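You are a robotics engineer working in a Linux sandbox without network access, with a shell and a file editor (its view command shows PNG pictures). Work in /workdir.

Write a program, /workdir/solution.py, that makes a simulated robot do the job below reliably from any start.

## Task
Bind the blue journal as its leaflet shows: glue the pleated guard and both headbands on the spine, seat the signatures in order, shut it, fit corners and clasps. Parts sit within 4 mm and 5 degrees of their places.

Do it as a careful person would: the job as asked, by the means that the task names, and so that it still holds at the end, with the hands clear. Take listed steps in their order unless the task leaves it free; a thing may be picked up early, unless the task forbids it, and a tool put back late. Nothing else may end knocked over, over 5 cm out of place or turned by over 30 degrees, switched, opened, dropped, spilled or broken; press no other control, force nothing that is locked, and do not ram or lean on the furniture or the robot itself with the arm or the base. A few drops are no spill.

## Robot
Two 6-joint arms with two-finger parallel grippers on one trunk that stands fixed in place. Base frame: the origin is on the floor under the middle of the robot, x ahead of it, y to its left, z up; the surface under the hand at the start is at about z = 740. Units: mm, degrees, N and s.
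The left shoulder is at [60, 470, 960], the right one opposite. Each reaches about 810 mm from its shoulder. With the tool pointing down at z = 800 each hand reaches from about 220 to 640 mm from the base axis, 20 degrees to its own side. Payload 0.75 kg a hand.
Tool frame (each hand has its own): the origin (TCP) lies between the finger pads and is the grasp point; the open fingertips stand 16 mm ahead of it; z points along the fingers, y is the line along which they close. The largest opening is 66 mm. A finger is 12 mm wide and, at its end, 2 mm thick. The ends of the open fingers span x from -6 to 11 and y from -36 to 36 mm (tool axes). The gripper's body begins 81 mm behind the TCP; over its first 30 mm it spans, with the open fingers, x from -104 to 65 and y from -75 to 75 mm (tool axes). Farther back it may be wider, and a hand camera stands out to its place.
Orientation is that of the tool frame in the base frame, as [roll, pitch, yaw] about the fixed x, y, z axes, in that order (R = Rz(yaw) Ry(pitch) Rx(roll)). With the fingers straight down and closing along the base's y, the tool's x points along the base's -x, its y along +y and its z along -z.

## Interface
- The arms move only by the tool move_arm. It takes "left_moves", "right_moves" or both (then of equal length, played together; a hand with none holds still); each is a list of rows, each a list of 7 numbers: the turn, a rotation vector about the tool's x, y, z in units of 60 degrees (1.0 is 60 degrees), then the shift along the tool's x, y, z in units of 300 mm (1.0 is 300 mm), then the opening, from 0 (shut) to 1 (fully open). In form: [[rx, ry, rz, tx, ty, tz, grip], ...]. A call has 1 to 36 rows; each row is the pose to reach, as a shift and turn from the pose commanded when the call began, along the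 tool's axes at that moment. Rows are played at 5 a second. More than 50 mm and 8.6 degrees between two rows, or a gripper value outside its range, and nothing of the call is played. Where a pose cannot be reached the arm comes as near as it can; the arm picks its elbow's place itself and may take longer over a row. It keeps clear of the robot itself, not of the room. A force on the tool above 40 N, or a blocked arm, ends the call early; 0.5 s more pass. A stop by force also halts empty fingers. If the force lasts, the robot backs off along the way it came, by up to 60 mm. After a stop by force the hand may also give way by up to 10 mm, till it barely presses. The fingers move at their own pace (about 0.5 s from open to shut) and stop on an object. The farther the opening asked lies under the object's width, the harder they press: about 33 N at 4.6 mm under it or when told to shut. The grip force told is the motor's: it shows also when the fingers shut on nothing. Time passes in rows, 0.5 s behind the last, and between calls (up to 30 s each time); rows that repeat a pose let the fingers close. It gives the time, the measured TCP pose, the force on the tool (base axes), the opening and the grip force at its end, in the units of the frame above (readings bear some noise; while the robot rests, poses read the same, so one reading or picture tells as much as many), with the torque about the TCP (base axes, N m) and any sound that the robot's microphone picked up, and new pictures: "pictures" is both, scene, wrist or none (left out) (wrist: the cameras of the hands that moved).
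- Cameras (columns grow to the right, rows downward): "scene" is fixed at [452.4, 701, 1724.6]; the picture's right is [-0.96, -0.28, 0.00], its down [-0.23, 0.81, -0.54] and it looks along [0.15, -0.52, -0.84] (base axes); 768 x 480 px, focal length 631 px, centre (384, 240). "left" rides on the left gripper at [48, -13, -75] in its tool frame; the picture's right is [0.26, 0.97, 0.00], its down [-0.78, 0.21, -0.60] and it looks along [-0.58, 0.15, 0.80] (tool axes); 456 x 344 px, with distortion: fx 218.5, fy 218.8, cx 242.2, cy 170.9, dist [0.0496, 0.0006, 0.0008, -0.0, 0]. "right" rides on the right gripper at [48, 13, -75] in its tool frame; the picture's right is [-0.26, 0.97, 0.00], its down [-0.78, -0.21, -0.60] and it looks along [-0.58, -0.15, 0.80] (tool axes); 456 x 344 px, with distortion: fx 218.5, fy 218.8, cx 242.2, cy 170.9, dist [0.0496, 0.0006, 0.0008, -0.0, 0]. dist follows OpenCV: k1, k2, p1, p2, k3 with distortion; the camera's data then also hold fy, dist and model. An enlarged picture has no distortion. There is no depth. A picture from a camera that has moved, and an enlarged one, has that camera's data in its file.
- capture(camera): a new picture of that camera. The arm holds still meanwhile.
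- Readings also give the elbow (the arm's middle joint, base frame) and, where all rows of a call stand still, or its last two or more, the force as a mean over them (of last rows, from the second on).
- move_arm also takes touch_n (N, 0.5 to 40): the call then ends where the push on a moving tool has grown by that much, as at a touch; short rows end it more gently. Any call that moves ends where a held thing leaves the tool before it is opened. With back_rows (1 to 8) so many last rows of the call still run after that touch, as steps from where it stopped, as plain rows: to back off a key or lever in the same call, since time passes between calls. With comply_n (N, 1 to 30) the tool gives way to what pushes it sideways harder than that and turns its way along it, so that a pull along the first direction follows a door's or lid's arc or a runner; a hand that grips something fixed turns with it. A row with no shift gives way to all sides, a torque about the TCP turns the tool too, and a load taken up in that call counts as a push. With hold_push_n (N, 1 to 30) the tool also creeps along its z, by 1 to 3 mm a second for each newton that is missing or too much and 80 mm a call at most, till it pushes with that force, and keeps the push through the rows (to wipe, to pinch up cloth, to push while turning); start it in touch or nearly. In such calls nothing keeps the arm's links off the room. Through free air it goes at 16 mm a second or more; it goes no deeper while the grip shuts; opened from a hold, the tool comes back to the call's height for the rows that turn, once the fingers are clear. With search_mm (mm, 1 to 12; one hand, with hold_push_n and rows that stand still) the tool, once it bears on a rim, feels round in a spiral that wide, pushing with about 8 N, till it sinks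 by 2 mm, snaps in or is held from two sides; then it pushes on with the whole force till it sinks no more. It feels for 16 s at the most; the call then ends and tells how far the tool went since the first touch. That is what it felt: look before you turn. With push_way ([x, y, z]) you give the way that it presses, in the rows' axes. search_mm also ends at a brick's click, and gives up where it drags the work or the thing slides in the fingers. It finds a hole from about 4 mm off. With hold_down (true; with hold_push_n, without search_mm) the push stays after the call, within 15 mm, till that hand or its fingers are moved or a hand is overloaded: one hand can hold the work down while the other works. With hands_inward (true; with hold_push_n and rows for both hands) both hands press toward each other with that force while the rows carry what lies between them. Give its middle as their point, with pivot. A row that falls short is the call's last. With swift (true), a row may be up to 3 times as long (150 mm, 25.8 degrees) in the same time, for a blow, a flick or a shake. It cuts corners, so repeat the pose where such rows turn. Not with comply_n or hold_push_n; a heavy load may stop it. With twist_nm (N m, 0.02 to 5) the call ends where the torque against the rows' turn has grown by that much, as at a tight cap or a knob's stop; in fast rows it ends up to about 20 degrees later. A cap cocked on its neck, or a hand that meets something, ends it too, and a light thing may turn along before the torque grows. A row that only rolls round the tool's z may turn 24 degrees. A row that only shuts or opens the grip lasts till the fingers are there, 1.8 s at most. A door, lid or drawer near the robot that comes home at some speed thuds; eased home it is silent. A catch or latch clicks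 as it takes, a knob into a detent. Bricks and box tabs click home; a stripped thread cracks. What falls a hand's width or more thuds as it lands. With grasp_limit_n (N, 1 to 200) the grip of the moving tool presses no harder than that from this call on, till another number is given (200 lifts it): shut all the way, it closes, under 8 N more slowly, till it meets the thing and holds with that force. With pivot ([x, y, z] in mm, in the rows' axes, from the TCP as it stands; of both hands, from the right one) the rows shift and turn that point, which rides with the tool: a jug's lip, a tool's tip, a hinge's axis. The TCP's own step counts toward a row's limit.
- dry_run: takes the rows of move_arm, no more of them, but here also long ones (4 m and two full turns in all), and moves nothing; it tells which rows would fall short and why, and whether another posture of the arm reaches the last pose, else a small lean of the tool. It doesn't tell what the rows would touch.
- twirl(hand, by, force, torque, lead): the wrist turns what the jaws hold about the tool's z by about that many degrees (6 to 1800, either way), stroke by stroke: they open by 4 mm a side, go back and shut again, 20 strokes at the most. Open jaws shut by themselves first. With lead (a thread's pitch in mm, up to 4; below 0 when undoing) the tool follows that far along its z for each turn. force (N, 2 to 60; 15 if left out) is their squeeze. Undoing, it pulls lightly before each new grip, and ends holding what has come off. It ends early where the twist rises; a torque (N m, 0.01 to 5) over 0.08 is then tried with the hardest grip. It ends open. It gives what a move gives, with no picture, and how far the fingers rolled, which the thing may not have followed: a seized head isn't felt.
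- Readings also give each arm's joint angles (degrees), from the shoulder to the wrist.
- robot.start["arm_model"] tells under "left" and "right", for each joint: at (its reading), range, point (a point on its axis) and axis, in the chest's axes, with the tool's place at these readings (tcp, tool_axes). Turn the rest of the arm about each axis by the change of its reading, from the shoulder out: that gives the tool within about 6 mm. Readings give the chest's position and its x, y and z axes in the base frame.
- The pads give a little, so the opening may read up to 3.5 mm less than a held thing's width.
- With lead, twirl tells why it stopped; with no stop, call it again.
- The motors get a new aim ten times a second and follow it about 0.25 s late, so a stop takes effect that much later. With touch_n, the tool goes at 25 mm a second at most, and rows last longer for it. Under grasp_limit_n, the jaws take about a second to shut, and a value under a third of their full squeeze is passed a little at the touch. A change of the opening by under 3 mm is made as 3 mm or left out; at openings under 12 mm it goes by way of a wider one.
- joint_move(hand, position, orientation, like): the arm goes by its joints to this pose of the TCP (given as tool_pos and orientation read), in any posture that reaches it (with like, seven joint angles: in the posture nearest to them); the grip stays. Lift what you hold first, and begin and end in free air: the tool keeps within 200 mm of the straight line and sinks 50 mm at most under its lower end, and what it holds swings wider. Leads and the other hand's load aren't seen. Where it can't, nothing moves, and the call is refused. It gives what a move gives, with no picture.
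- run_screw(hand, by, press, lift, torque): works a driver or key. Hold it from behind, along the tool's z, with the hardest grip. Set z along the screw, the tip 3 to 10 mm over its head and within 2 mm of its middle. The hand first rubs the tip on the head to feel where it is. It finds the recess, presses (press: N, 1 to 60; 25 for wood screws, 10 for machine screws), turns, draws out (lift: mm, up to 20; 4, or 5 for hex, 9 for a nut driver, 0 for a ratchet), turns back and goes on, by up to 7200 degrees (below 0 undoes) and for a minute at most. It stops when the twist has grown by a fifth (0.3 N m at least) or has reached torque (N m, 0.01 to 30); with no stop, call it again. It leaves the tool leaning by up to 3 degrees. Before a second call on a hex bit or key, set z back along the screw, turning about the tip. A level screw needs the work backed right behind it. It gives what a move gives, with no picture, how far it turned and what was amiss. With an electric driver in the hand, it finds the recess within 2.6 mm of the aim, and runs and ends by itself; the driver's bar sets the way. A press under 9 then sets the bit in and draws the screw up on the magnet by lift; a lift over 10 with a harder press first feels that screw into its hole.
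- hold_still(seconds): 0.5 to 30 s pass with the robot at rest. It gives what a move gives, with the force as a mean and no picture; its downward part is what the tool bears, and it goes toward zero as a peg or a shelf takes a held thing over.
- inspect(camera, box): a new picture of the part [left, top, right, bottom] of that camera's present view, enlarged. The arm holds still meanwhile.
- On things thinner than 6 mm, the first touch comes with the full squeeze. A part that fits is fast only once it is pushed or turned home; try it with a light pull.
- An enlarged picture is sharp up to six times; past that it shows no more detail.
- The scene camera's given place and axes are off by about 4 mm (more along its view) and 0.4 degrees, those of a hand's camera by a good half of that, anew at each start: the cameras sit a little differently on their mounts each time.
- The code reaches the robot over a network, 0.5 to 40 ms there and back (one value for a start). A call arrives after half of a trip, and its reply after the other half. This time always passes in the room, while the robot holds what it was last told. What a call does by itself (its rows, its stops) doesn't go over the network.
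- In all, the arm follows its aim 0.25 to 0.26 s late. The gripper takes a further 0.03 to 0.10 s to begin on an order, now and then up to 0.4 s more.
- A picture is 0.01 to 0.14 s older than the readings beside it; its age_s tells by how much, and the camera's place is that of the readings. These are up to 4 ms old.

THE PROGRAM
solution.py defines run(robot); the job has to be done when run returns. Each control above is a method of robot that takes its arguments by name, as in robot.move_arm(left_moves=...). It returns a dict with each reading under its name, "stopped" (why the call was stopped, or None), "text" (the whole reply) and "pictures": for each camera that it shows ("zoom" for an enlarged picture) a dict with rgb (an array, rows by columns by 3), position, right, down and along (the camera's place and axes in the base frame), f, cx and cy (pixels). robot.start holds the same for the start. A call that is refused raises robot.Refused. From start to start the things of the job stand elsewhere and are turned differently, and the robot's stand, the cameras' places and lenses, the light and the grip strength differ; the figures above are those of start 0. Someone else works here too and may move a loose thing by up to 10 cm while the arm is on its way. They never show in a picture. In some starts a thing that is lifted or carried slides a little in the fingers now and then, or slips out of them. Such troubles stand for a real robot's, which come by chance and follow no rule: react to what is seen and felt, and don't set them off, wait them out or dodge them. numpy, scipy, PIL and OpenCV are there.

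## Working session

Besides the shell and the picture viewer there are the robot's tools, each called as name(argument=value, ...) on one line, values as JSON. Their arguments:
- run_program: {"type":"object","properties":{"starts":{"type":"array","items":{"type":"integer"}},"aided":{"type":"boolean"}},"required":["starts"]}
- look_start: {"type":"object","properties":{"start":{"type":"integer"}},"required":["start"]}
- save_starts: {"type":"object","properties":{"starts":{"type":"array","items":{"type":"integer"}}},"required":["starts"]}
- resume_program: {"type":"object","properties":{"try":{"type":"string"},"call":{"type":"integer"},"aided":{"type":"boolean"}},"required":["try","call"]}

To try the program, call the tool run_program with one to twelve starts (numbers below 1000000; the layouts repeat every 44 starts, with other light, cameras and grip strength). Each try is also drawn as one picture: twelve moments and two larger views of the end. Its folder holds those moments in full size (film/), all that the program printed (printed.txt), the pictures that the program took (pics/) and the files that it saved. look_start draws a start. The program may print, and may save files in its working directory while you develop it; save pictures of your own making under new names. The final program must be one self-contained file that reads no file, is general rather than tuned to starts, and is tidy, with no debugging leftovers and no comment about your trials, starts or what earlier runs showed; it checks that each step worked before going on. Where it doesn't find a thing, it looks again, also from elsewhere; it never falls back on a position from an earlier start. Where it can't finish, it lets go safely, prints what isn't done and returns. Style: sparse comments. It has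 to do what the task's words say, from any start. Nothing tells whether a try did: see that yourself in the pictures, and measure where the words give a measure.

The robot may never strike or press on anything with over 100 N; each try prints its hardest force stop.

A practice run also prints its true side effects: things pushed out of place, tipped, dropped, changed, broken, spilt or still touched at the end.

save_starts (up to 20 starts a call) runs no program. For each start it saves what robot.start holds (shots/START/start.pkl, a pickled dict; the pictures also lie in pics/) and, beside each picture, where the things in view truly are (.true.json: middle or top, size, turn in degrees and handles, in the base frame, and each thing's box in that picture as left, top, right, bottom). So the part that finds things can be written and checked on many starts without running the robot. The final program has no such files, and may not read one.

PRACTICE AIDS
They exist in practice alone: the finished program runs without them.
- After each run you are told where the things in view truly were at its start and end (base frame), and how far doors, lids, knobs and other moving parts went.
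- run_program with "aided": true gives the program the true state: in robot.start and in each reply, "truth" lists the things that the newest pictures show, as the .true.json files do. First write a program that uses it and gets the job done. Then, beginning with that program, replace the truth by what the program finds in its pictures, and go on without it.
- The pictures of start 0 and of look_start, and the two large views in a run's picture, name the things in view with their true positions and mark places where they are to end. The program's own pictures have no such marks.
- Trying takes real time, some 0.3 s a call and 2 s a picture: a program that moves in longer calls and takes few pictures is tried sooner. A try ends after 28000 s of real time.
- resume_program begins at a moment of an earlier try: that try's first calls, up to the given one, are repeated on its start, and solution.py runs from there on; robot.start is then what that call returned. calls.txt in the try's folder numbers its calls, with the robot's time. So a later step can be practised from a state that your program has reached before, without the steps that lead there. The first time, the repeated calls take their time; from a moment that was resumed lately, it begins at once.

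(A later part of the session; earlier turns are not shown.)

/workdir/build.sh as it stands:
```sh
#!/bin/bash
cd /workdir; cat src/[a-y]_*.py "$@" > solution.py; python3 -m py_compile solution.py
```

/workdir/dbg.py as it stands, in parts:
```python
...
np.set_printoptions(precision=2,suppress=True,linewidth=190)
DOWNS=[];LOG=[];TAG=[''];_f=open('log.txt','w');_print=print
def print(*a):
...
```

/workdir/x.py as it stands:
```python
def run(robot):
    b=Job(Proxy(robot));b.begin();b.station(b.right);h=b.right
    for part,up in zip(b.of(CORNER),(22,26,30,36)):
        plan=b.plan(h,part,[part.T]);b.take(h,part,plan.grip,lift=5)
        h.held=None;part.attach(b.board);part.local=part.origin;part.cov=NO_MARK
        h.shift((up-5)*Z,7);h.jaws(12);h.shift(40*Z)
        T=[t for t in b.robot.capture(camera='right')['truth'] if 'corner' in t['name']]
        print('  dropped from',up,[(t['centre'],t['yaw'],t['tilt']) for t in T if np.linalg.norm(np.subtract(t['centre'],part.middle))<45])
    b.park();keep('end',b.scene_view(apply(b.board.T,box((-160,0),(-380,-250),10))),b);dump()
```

run_program(starts=[3,13,7], aided=true)

```text
start 3: the program crashed; ended at 1 s after 9 calls; force stops 0; side effects: none; picture: runs/055_start3/film.png
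truly, at the start (base frame, mm): pleated guard middle [591.0, -164.0, 757.0], turned 102.0 degrees; striped headband middle [525.0, -363.0, 756.0], turned -160.0 degrees; striped headband middle [571.0, -245.0, 756.0], turned -46.0 degrees; red tabbed signature middle [542.0, 289.0, 800.0], turned -90.0 degrees; yellow tabbed signature middle [542.0, 213.0, 800.0], turned -90.0 degrees; green tabbed signature middle [542.0, 365.0, 800.0], turned -90.0 degrees; blue tabbed signature middle [542.0, 251.0, 800.0], turned -90.0 degrees; purple tabbed signature middle [542.0, 327.0, 800.0], turned -90.0 degrees; brass corner middle [491.0, -270.0, 776.0], turned -90.0 degrees; brass corner middle [423.0, -270.0, 776.0], turned 90.0 degrees; brass corner middle [491.0, -330.0, 776.0], turned -90.0 degrees; brass corner middle [423.0, -330.0, 776.0], turned 90.0 degrees; brass clasp middle [457.0, -185.0, 760.0], turned -86.0 degrees; brass clasp middle [407.0, -185.0, 760.0], turned -95.0 degrees; case back board middle [552.0, -64.0, 772.0], turned to -0.0 degrees (shut 90.0, open 0.0); case front board middle [552.0, 94.0, 772.0], turned to -0.0 degrees (shut 90.0, open 0.0)
truly, at the end (base frame, mm): pleated guard middle [591.0, -164.0, 757.0], turned 102.0 degrees; striped headband middle [525.0, -363.0, 756.0], turned -160.0 degrees; striped headband middle [571.0, -245.0, 756.0], turned -46.0 degrees; red tabbed signature middle [542.0, 289.0, 800.0], turned -90.0 degrees; yellow tabbed signature middle [542.0, 213.0, 800.0], turned -90.0 degrees; green tabbed signature middle [542.0, 365.0, 800.0], turned -90.0 degrees; blue tabbed signature middle [542.0, 251.0, 800.0], turned -90.0 degrees; purple tabbed signature middle [542.0, 327.0, 800.0], turned -90.0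 degrees; brass corner middle [491.0, -270.0, 776.0], turned -90.0 degrees; brass corner middle [423.0, -270.0, 776.0], turned 90.0 degrees; brass corner middle [491.0, -330.0, 776.0], turned -90.0 degrees; brass corner middle [423.0, -330.0, 776.0], turned 90.0 degrees; brass clasp middle [457.0, -185.0, 760.0], turned -86.0 degrees; brass clasp middle [407.0, -185.0, 760.0], turned -95.0 degrees; case back board middle [552.0, -64.0, 772.0], turned to -0.0 degrees (shut 90.0, open 0.0); case front board middle [552.0, 94.0, 772.0], turned to -0.0 degrees (shut 90.0, open 0.0)
truly, parts that move: case back board turns from 90 (shut) to 0 (open) degrees: -0 at the start, -0 to -0 on the way, -0 at the end; case front board turns from 90 (shut) to 0 (open) degrees: -0 at the start, -0 to -0 on the way, -0 at the end
Traceback (most recent call last):
  File "solution.py", line 2398, in run
    b=Job(Proxy(robot));b.begin();b.station(b.right);h=b.right
                        ~~~~~~~^^
  File "solution.py", line 1820, in begin
    self.find(self.board, self.marks(), 240, (-8, -4, 0, 4, 8))
    ~~~~~~~~~^^^^^^^^^^^^^^^^^^^^^^^^^^^^^^^^^^^^^^^^^^^^^^^^^^
  File "solution.py", line 965, in find
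    self.note('find', None, what=thing.name, share=fit.share(), p=thing.p, yaw=heading(thing.T))
    ~~~~~~~~~^^^^^^^^^^^^^^^^^^^^^^^^^^^^^^^^^^^^^^^^^^^^^^^^^^^^^^^^^^^^^^^^^^^^^^^^^^^^^^^^^^^
  File "solution.py", line 2317, in _note
    print(' ',kind,*[f'{a}={fmt(x)}' for a,x in k.items()],*(['true',[TRUE[n]['now'] for n in sorted(TRUE)[::-1]]] if TRUE and int(TAG[0])>10 and kind in('cover','square','fitted') else []))
                                                                                                                               ~~~^^^^^^^^
ValueError: invalid literal for int() with base 10: ''

start 13: the program crashed; ended at 1 s after 9 calls; force stops 0; side effects: none; picture: runs/055_start13/film.png
truly, at the start (base frame, mm): pleated guard middle [477.0, -70.0, 757.0], turned -88.0 degrees; striped headband middle [440.0, -205.0, 756.0], turned -107.0 degrees; striped headband middle [369.0, -134.0, 756.0], turned -173.0 degrees; red tabbed signature middle [442.0, 389.0, 800.0], turned -90.0 degrees; yellow tabbed signature middle [442.0, 313.0, 800.0], turned -90.0 degrees; green tabbed signature middle [442.0, 465.0, 800.0], turned -90.0 degrees; blue tabbed signature middle [442.0, 351.0, 800.0], turned -90.0 degrees; purple tabbed signature middle [442.0, 427.0, 800.0], turned -90.0 degrees; brass corner middle [391.0, -170.0, 776.0], turned -90.0 degrees; brass corner middle [323.0, -170.0, 776.0], turned 90.0 degrees; brass corner middle [391.0, -230.0, 776.0], turned -90.0 degrees; brass corner middle [323.0, -230.0, 776.0], turned 90.0 degrees; brass clasp middle [357.0, -85.0, 760.0], turned -86.0 degrees; brass clasp middle [307.0, -85.0, 760.0], turned -95.0 degrees; case front board middle [452.0, 194.0, 772.0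], turned to -0.0 degrees (shut 90.0, open 0.0); nozzle glue bottle middle [517.0, -220.0, 813.0], turned -90.0 degrees
truly, at the end (base frame, mm): pleated guard middle [477.0, -70.0, 757.0], turned -88.0 degrees; striped headband middle [440.0, -205.0, 756.0], turned -107.0 degrees; striped headband middle [369.0, -134.0, 756.0], turned -173.0 degrees; red tabbed signature middle [442.0, 389.0, 800.0], turned -90.0 degrees; yellow tabbed signature middle [442.0, 313.0, 800.0], turned -90.0 degrees; green tabbed signature middle [442.0, 465.0, 800.0], turned -90.0 degrees; blue tabbed signature middle [442.0, 351.0, 800.0], turned -90.0 degrees; purple tabbed signature middle [442.0, 427.0, 800.0], turned -90.0 degrees; brass corner middle [391.0, -170.0, 776.0], turned -90.0 degrees; brass corner middle [323.0, -170.0, 776.0], turned 90.0 degrees; brass corner middle [391.0, -230.0, 776.0], turned -90.0 degrees; brass corner middle [323.0, -230.0, 776.0], turned 90.0 degrees; brass clasp middle [357.0, -85.0, 760.0], turned -86.0 degrees; brass clasp middle [307.0, -85.0, 760.0], turned -95.0 degrees; case front board middle [452.0, 194.0, 772.0], turned to -0.0 degrees (shut 90.0, open 0.0); nozzle glue bottle middle [517.0, -220.0, 813.0], turned -90.0 degrees
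truly, parts that move: case front board turns from 90 (shut) to 0 (open) degrees: -0 at the start, -0 to -0 on the way, -0 at the end
Traceback (most recent call last):
  File "solution.py", line 2398, in run
    b=Job(Proxy(robot));b.begin();b.station(b.right);h=b.right
                        ~~~~~~~^^
  File "solution.py", line 1820, in begin
    self.find(self.board, self.marks(), 240, (-8, -4, 0, 4, 8))
    ~~~~~~~~~^^^^^^^^^^^^^^^^^^^^^^^^^^^^^^^^^^^^^^^^^^^^^^^^^^
  File "solution.py", line 965, in find
    self.note('find', None, what=thing.name, share=fit.share(), p=thing.p, yaw=heading(thing.T))
    ~~~~~~~~~^^^^^^^^^^^^^^^^^^^^^^^^^^^^^^^^^^^^^^^^^^^^^^^^^^^^^^^^^^^^^^^^^^^^^^^^^^^^^^^^^^^
  File "solution.py", line 2317, in _note
    print(' ',kind,*[f'{a}={fmt(x)}' for a,x in k.items()],*(['true',[TRUE[n]['now'] for n in sorted(TRUE)[::-1]]] if TRUE and int(TAG[0])>10 and kind in('cover','square','fitted') else []))
                                                                                                                               ~~~^^^^^^^^
ValueError: invalid literal for int() with base 10: ''

start 7: the program crashed; ended at 1 s after 9 calls; force stops 0; side effects: none; picture: runs/055_start7/film.png
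truly, at the start (base frame, mm): pleated guard middle [527.0, -120.0, 757.0], turned -88.0 degrees; striped headband middle [575.0, -311.0, 756.0], turned 160.0 degrees; striped headband middle [530.0, -205.0, 756.0], turned -174.0 degrees; red tabbed signature middle [492.0, 339.0, 800.0], turned -90.0 degrees; yellow tabbed signature middle [492.0, 263.0, 800.0], turned -90.0 degrees; green tabbed signature middle [492.0, 415.0, 800.0], turned -90.0 degrees; blue tabbed signature middle [492.0, 301.0, 800.0], turned -90.0 degrees; purple tabbed signature middle [492.0, 377.0, 800.0], turned -90.0 degrees; brass corner middle [442.0, -220.0, 776.0], turned -90.0 degrees; brass corner middle [373.0, -220.0, 776.0], turned 90.0 degrees; brass corner middle [442.0, -280.0, 776.0], turned -90.0 degrees; brass corner middle [373.0, -280.0, 776.0], turned 90.0 degrees; brass clasp middle [407.0, -135.0, 760.0], turned -86.0 degrees; brass clasp middle [357.0, -135.0, 760.0], turned -95.0 degrees; case front board middle [502.0, 144.0, 772.0], turned to -0.0 degrees (shut 90.0, open 0.0); blue journal case middle [502.0, 65.0, 772.0], turned -90.0 degrees
truly, at the end (base frame, mm): pleated guard middle [527.0, -120.0, 757.0], turned -88.0 degrees; striped headband middle [575.0, -311.0, 756.0], turned 160.0 degrees; striped headband middle [530.0, -205.0, 756.0], turned -174.0 degrees; red tabbed signature middle [492.0, 339.0, 800.0], turned -90.0 degrees; yellow tabbed signature middle [492.0, 263.0, 800.0], turned -90.0 degrees; green tabbed signature middle [492.0, 415.0, 800.0], turned -90.0 degrees; blue tabbed signature middle [492.0, 301.0, 800.0], turned -90.0 degrees; purple tabbed signature middle [492.0, 377.0, 800.0], turned -90.0 degrees; brass corner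 middle [442.0, -220.0, 776.0], turned -90.0 degrees; brass corner middle [373.0, -220.0, 776.0], turned 90.0 degrees; brass corner middle [442.0, -280.0, 776.0], turned -90.0 degrees; brass corner middle [373.0, -280.0, 776.0], turned 90.0 degrees; brass clasp middle [407.0, -135.0, 760.0], turned -86.0 degrees; brass clasp middle [357.0, -135.0, 760.0], turned -95.0 degrees; case front board middle [502.0, 144.0, 772.0], turned to -0.0 degrees (shut 90.0, open 0.0); blue journal case middle [502.0, 65.0, 772.0], turned -90.0 degrees
truly, parts that move: case front board turns from 90 (shut) to 0 (open) degrees: -0 at the start, -0 to -0 on the way, -0 at the end
Traceback (most recent call last):
  File "solution.py", line 2398, in run
    b=Job(Proxy(robot));b.begin();b.station(b.right);h=b.right
                        ~~~~~~~^^
  File "solution.py", line 1820, in begin
    self.find(self.board, self.marks(), 240, (-8, -4, 0, 4, 8))
    ~~~~~~~~~^^^^^^^^^^^^^^^^^^^^^^^^^^^^^^^^^^^^^^^^^^^^^^^^^^
  File "solution.py", line 965, in find
    self.note('find', None, what=thing.name, share=fit.share(), p=thing.p, yaw=heading(thing.T))
    ~~~~~~~~~^^^^^^^^^^^^^^^^^^^^^^^^^^^^^^^^^^^^^^^^^^^^^^^^^^^^^^^^^^^^^^^^^^^^^^^^^^^^^^^^^^^
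  File "solution.py", line 2317, in _note
    print(' ',kind,*[f'{a}={fmt(x)}' for a,x in k.items()],*(['true',[TRUE[n]['now'] for n in sorted(TRUE)[::-1]]] if TRUE and int(TAG[0])>10 and kind in('cover','square','fitted') else []))
                                                                                                                               ~~~^^^^^^^^
ValueError: invalid literal for int() with base 10: ''
```

```bash
cd /workdir && sed -i "s/TAG=\[''\]/TAG=['0']/" dbg.py && ./build.sh dbg.py x.py
```

```text
(no output)
```

run_program(starts=[3,13], aided=true)

```text
start 3: the program ran to its end; ended at 151 s after 140 calls; force stops 0; side effects: none; picture: runs/056_start3/film.png
truly, at the start (base frame, mm): pleated guard middle [591.0, -164.0, 757.0], turned 102.0 degrees; striped headband middle [525.0, -363.0, 756.0], turned -160.0 degrees; striped headband middle [571.0, -245.0, 756.0], turned -46.0 degrees; red tabbed signature middle [542.0, 289.0, 800.0], turned -90.0 degrees; yellow tabbed signature middle [542.0, 213.0, 800.0], turned -90.0 degrees; green tabbed signature middle [542.0, 365.0, 800.0], turned -90.0 degrees; blue tabbed signature middle [542.0, 251.0, 800.0], turned -90.0 degrees; purple tabbed signature middle [542.0, 327.0, 800.0], turned -90.0 degrees; brass corner middle [491.0, -270.0, 776.0], turned -90.0 degrees; brass corner middle [423.0, -270.0, 776.0], turned 90.0 degrees; brass corner middle [491.0, -330.0, 776.0], turned -90.0 degrees; brass corner middle [423.0, -330.0, 776.0], turned 90.0 degrees; brass clasp middle [457.0, -185.0, 760.0], turned -86.0 degrees; brass clasp middle [407.0, -185.0, 760.0], turned -95.0 degrees; case back board middle [552.0, -64.0, 772.0], turned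 to -0.0 degrees (shut 90.0, open 0.0); case front board middle [552.0, 94.0, 772.0], turned to -0.0 degrees (shut 90.0, open 0.0)
truly, at the end (base frame, mm): pleated guard middle [476.0, -231.0, 757.0], turned 102.0 degrees; striped headband middle [409.0, -429.0, 756.0], turned -160.0 degrees; striped headband middle [455.0, -312.0, 756.0], turned -46.0 degrees; red tabbed signature middle [428.0, 223.0, 800.0], turned -90.0 degrees; yellow tabbed signature middle [428.0, 147.0, 800.0], turned -90.0 degrees; green tabbed signature middle [428.0, 299.0, 800.0], turned -90.0 degrees; blue tabbed signature middle [428.0, 185.0, 800.0], turned -90.0 degrees; purple tabbed signature middle [428.0, 258.0, 800.0], turned -90.0 degrees; brass corner middle [376.0, -336.0, 776.0], turned -90.0 degrees; brass corner middle [305.0, -336.0, 776.0], turned 88.0 degrees; brass corner middle [376.0, -396.0, 776.0], turned -90.0 degrees; brass corner middle [305.0, -396.0, 776.0], turned 90.0 degrees; brass clasp middle [342.0, -251.0, 760.0], turned -86.0 degrees; brass clasp middle [292.0, -251.0, 760.0], turned -95.0 degrees; case back board middle [437.0, -131.0, 772.0], turned to -0.0 degrees (shut 90.0, open 0.0); nozzle glue bottle middle [501.0, -387.0, 813.0], turned -90.0 degrees
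truly, parts that move: case back board turns from 90 (shut) to 0 (open) degrees: -0 at the start, -0 to -0 on the way, -0 at the end; case front board turns from 90 (shut) to 0 (open) degrees: -0 at the start, -0 to -0 on the way, -0 at the end

start 13: the program ran to its end; ended at 140 s after 137 calls; force stops 0; side effects: none; picture: runs/056_start13/film.png
truly, at the start (base frame, mm): pleated guard middle [477.0, -70.0, 757.0], turned -88.0 degrees; striped headband middle [440.0, -205.0, 756.0], turned -107.0 degrees; striped headband middle [369.0, -134.0, 756.0], turned -173.0 degrees; red tabbed signature middle [442.0, 389.0, 800.0], turned -90.0 degrees; yellow tabbed signature middle [442.0, 313.0, 800.0], turned -90.0 degrees; green tabbed signature middle [442.0, 465.0, 800.0], turned -90.0 degrees; blue tabbed signature middle [442.0, 351.0, 800.0], turned -90.0 degrees; purple tabbed signature middle [442.0, 427.0, 800.0], turned -90.0 degrees; brass corner middle [391.0, -170.0, 776.0], turned -90.0 degrees; brass corner middle [323.0, -170.0, 776.0], turned 90.0 degrees; brass corner middle [391.0, -230.0, 776.0], turned -90.0 degrees; brass corner middle [323.0, -230.0, 776.0], turned 90.0 degrees; brass clasp middle [357.0, -85.0, 760.0], turned -86.0 degrees; brass clasp middle [307.0, -85.0, 760.0], turned -95.0 degrees; case front board middle [452.0, 194.0, 772.0], turned to -0.0 degrees (shut 90.0, open 0.0); nozzle glue bottle middle [517.0, -220.0, 813.0], turned -90.0 degrees
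truly, at the end (base frame, mm): pleated guard middle [399.0, -186.0, 757.0], turned -87.0 degrees; striped headband middle [363.0, -322.0, 756.0], turned -107.0 degrees; striped headband middle [292.0, -252.0, 756.0], turned -172.0 degrees; red tabbed signature middle [359.0, 273.0, 800.0], turned -89.0 degrees; yellow tabbed signature middle [360.0, 197.0, 800.0], turned -89.0 degrees; green tabbed signature middle [358.0, 346.0, 800.0], turned -89.0 degrees; blue tabbed signature middle [359.0, 235.0, 800.0], turned -89.0 degrees; purple tabbed signature middle [358.0, 307.0, 800.0], turned -89.0 degrees; brass corner middle [316.0, -287.0, 776.0], turned -89.0 degrees; brass corner middle [245.0, -288.0, 776.0], turned 91.0 degrees; brass corner middle [317.0, -348.0, 776.0], turned -89.0 degrees; brass corner middle [245.0, -348.0, 776.0], turned 91.0 degrees; brass clasp middle [279.0, -203.0, 760.0], turned -85.0 degrees; brass clasp middle [229.0, -203.0, 760.0], turned -94.0 degrees; nozzle glue bottle middle [441.0, -336.0, 813.0], turned -89.0 degrees; case back board middle [373.0, -81.0, 772.0], turned to -0.0 degrees (shut 90.0, open 0.0)
truly, parts that move: case front board turns from 90 (shut) to 0 (open) degrees: -0 at the start, -0 to -0 on the way, -0 at the end; case back board turns from 90 (shut) to 0 (open) degrees: -0 at the start, -0 to -0 on the way, -0 at the end
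```

```bash
cd /workdir && grep -h 'dropped from' runs/056*/log.txt
```

```text
  dropped from 22 [([245.0, -288.0, 776.0], 91.0, 0)]
  dropped from 26 [([316.0, -287.0, 776.0], -89.0, 0)]
  dropped from 30 [([245.0, -348.0, 776.0], 91.0, 0)]
  dropped from 36 [([317.0, -348.0, 776.0], -89.0, 0)]
  dropped from 22 [([305.0, -336.0, 776.0], 88.0, 0)]
  dropped from 26 [([376.0, -336.0, 776.0], -90.0, 0)]
  dropped from 30 [([305.0, -396.0, 776.0], 90.0, 0)]
  dropped from 36 [([376.0, -396.0, 776.0], -90.0, 0)]
```

```bash
cd /workdir && ./build.sh dbg.py
```

```text
(no output)
```

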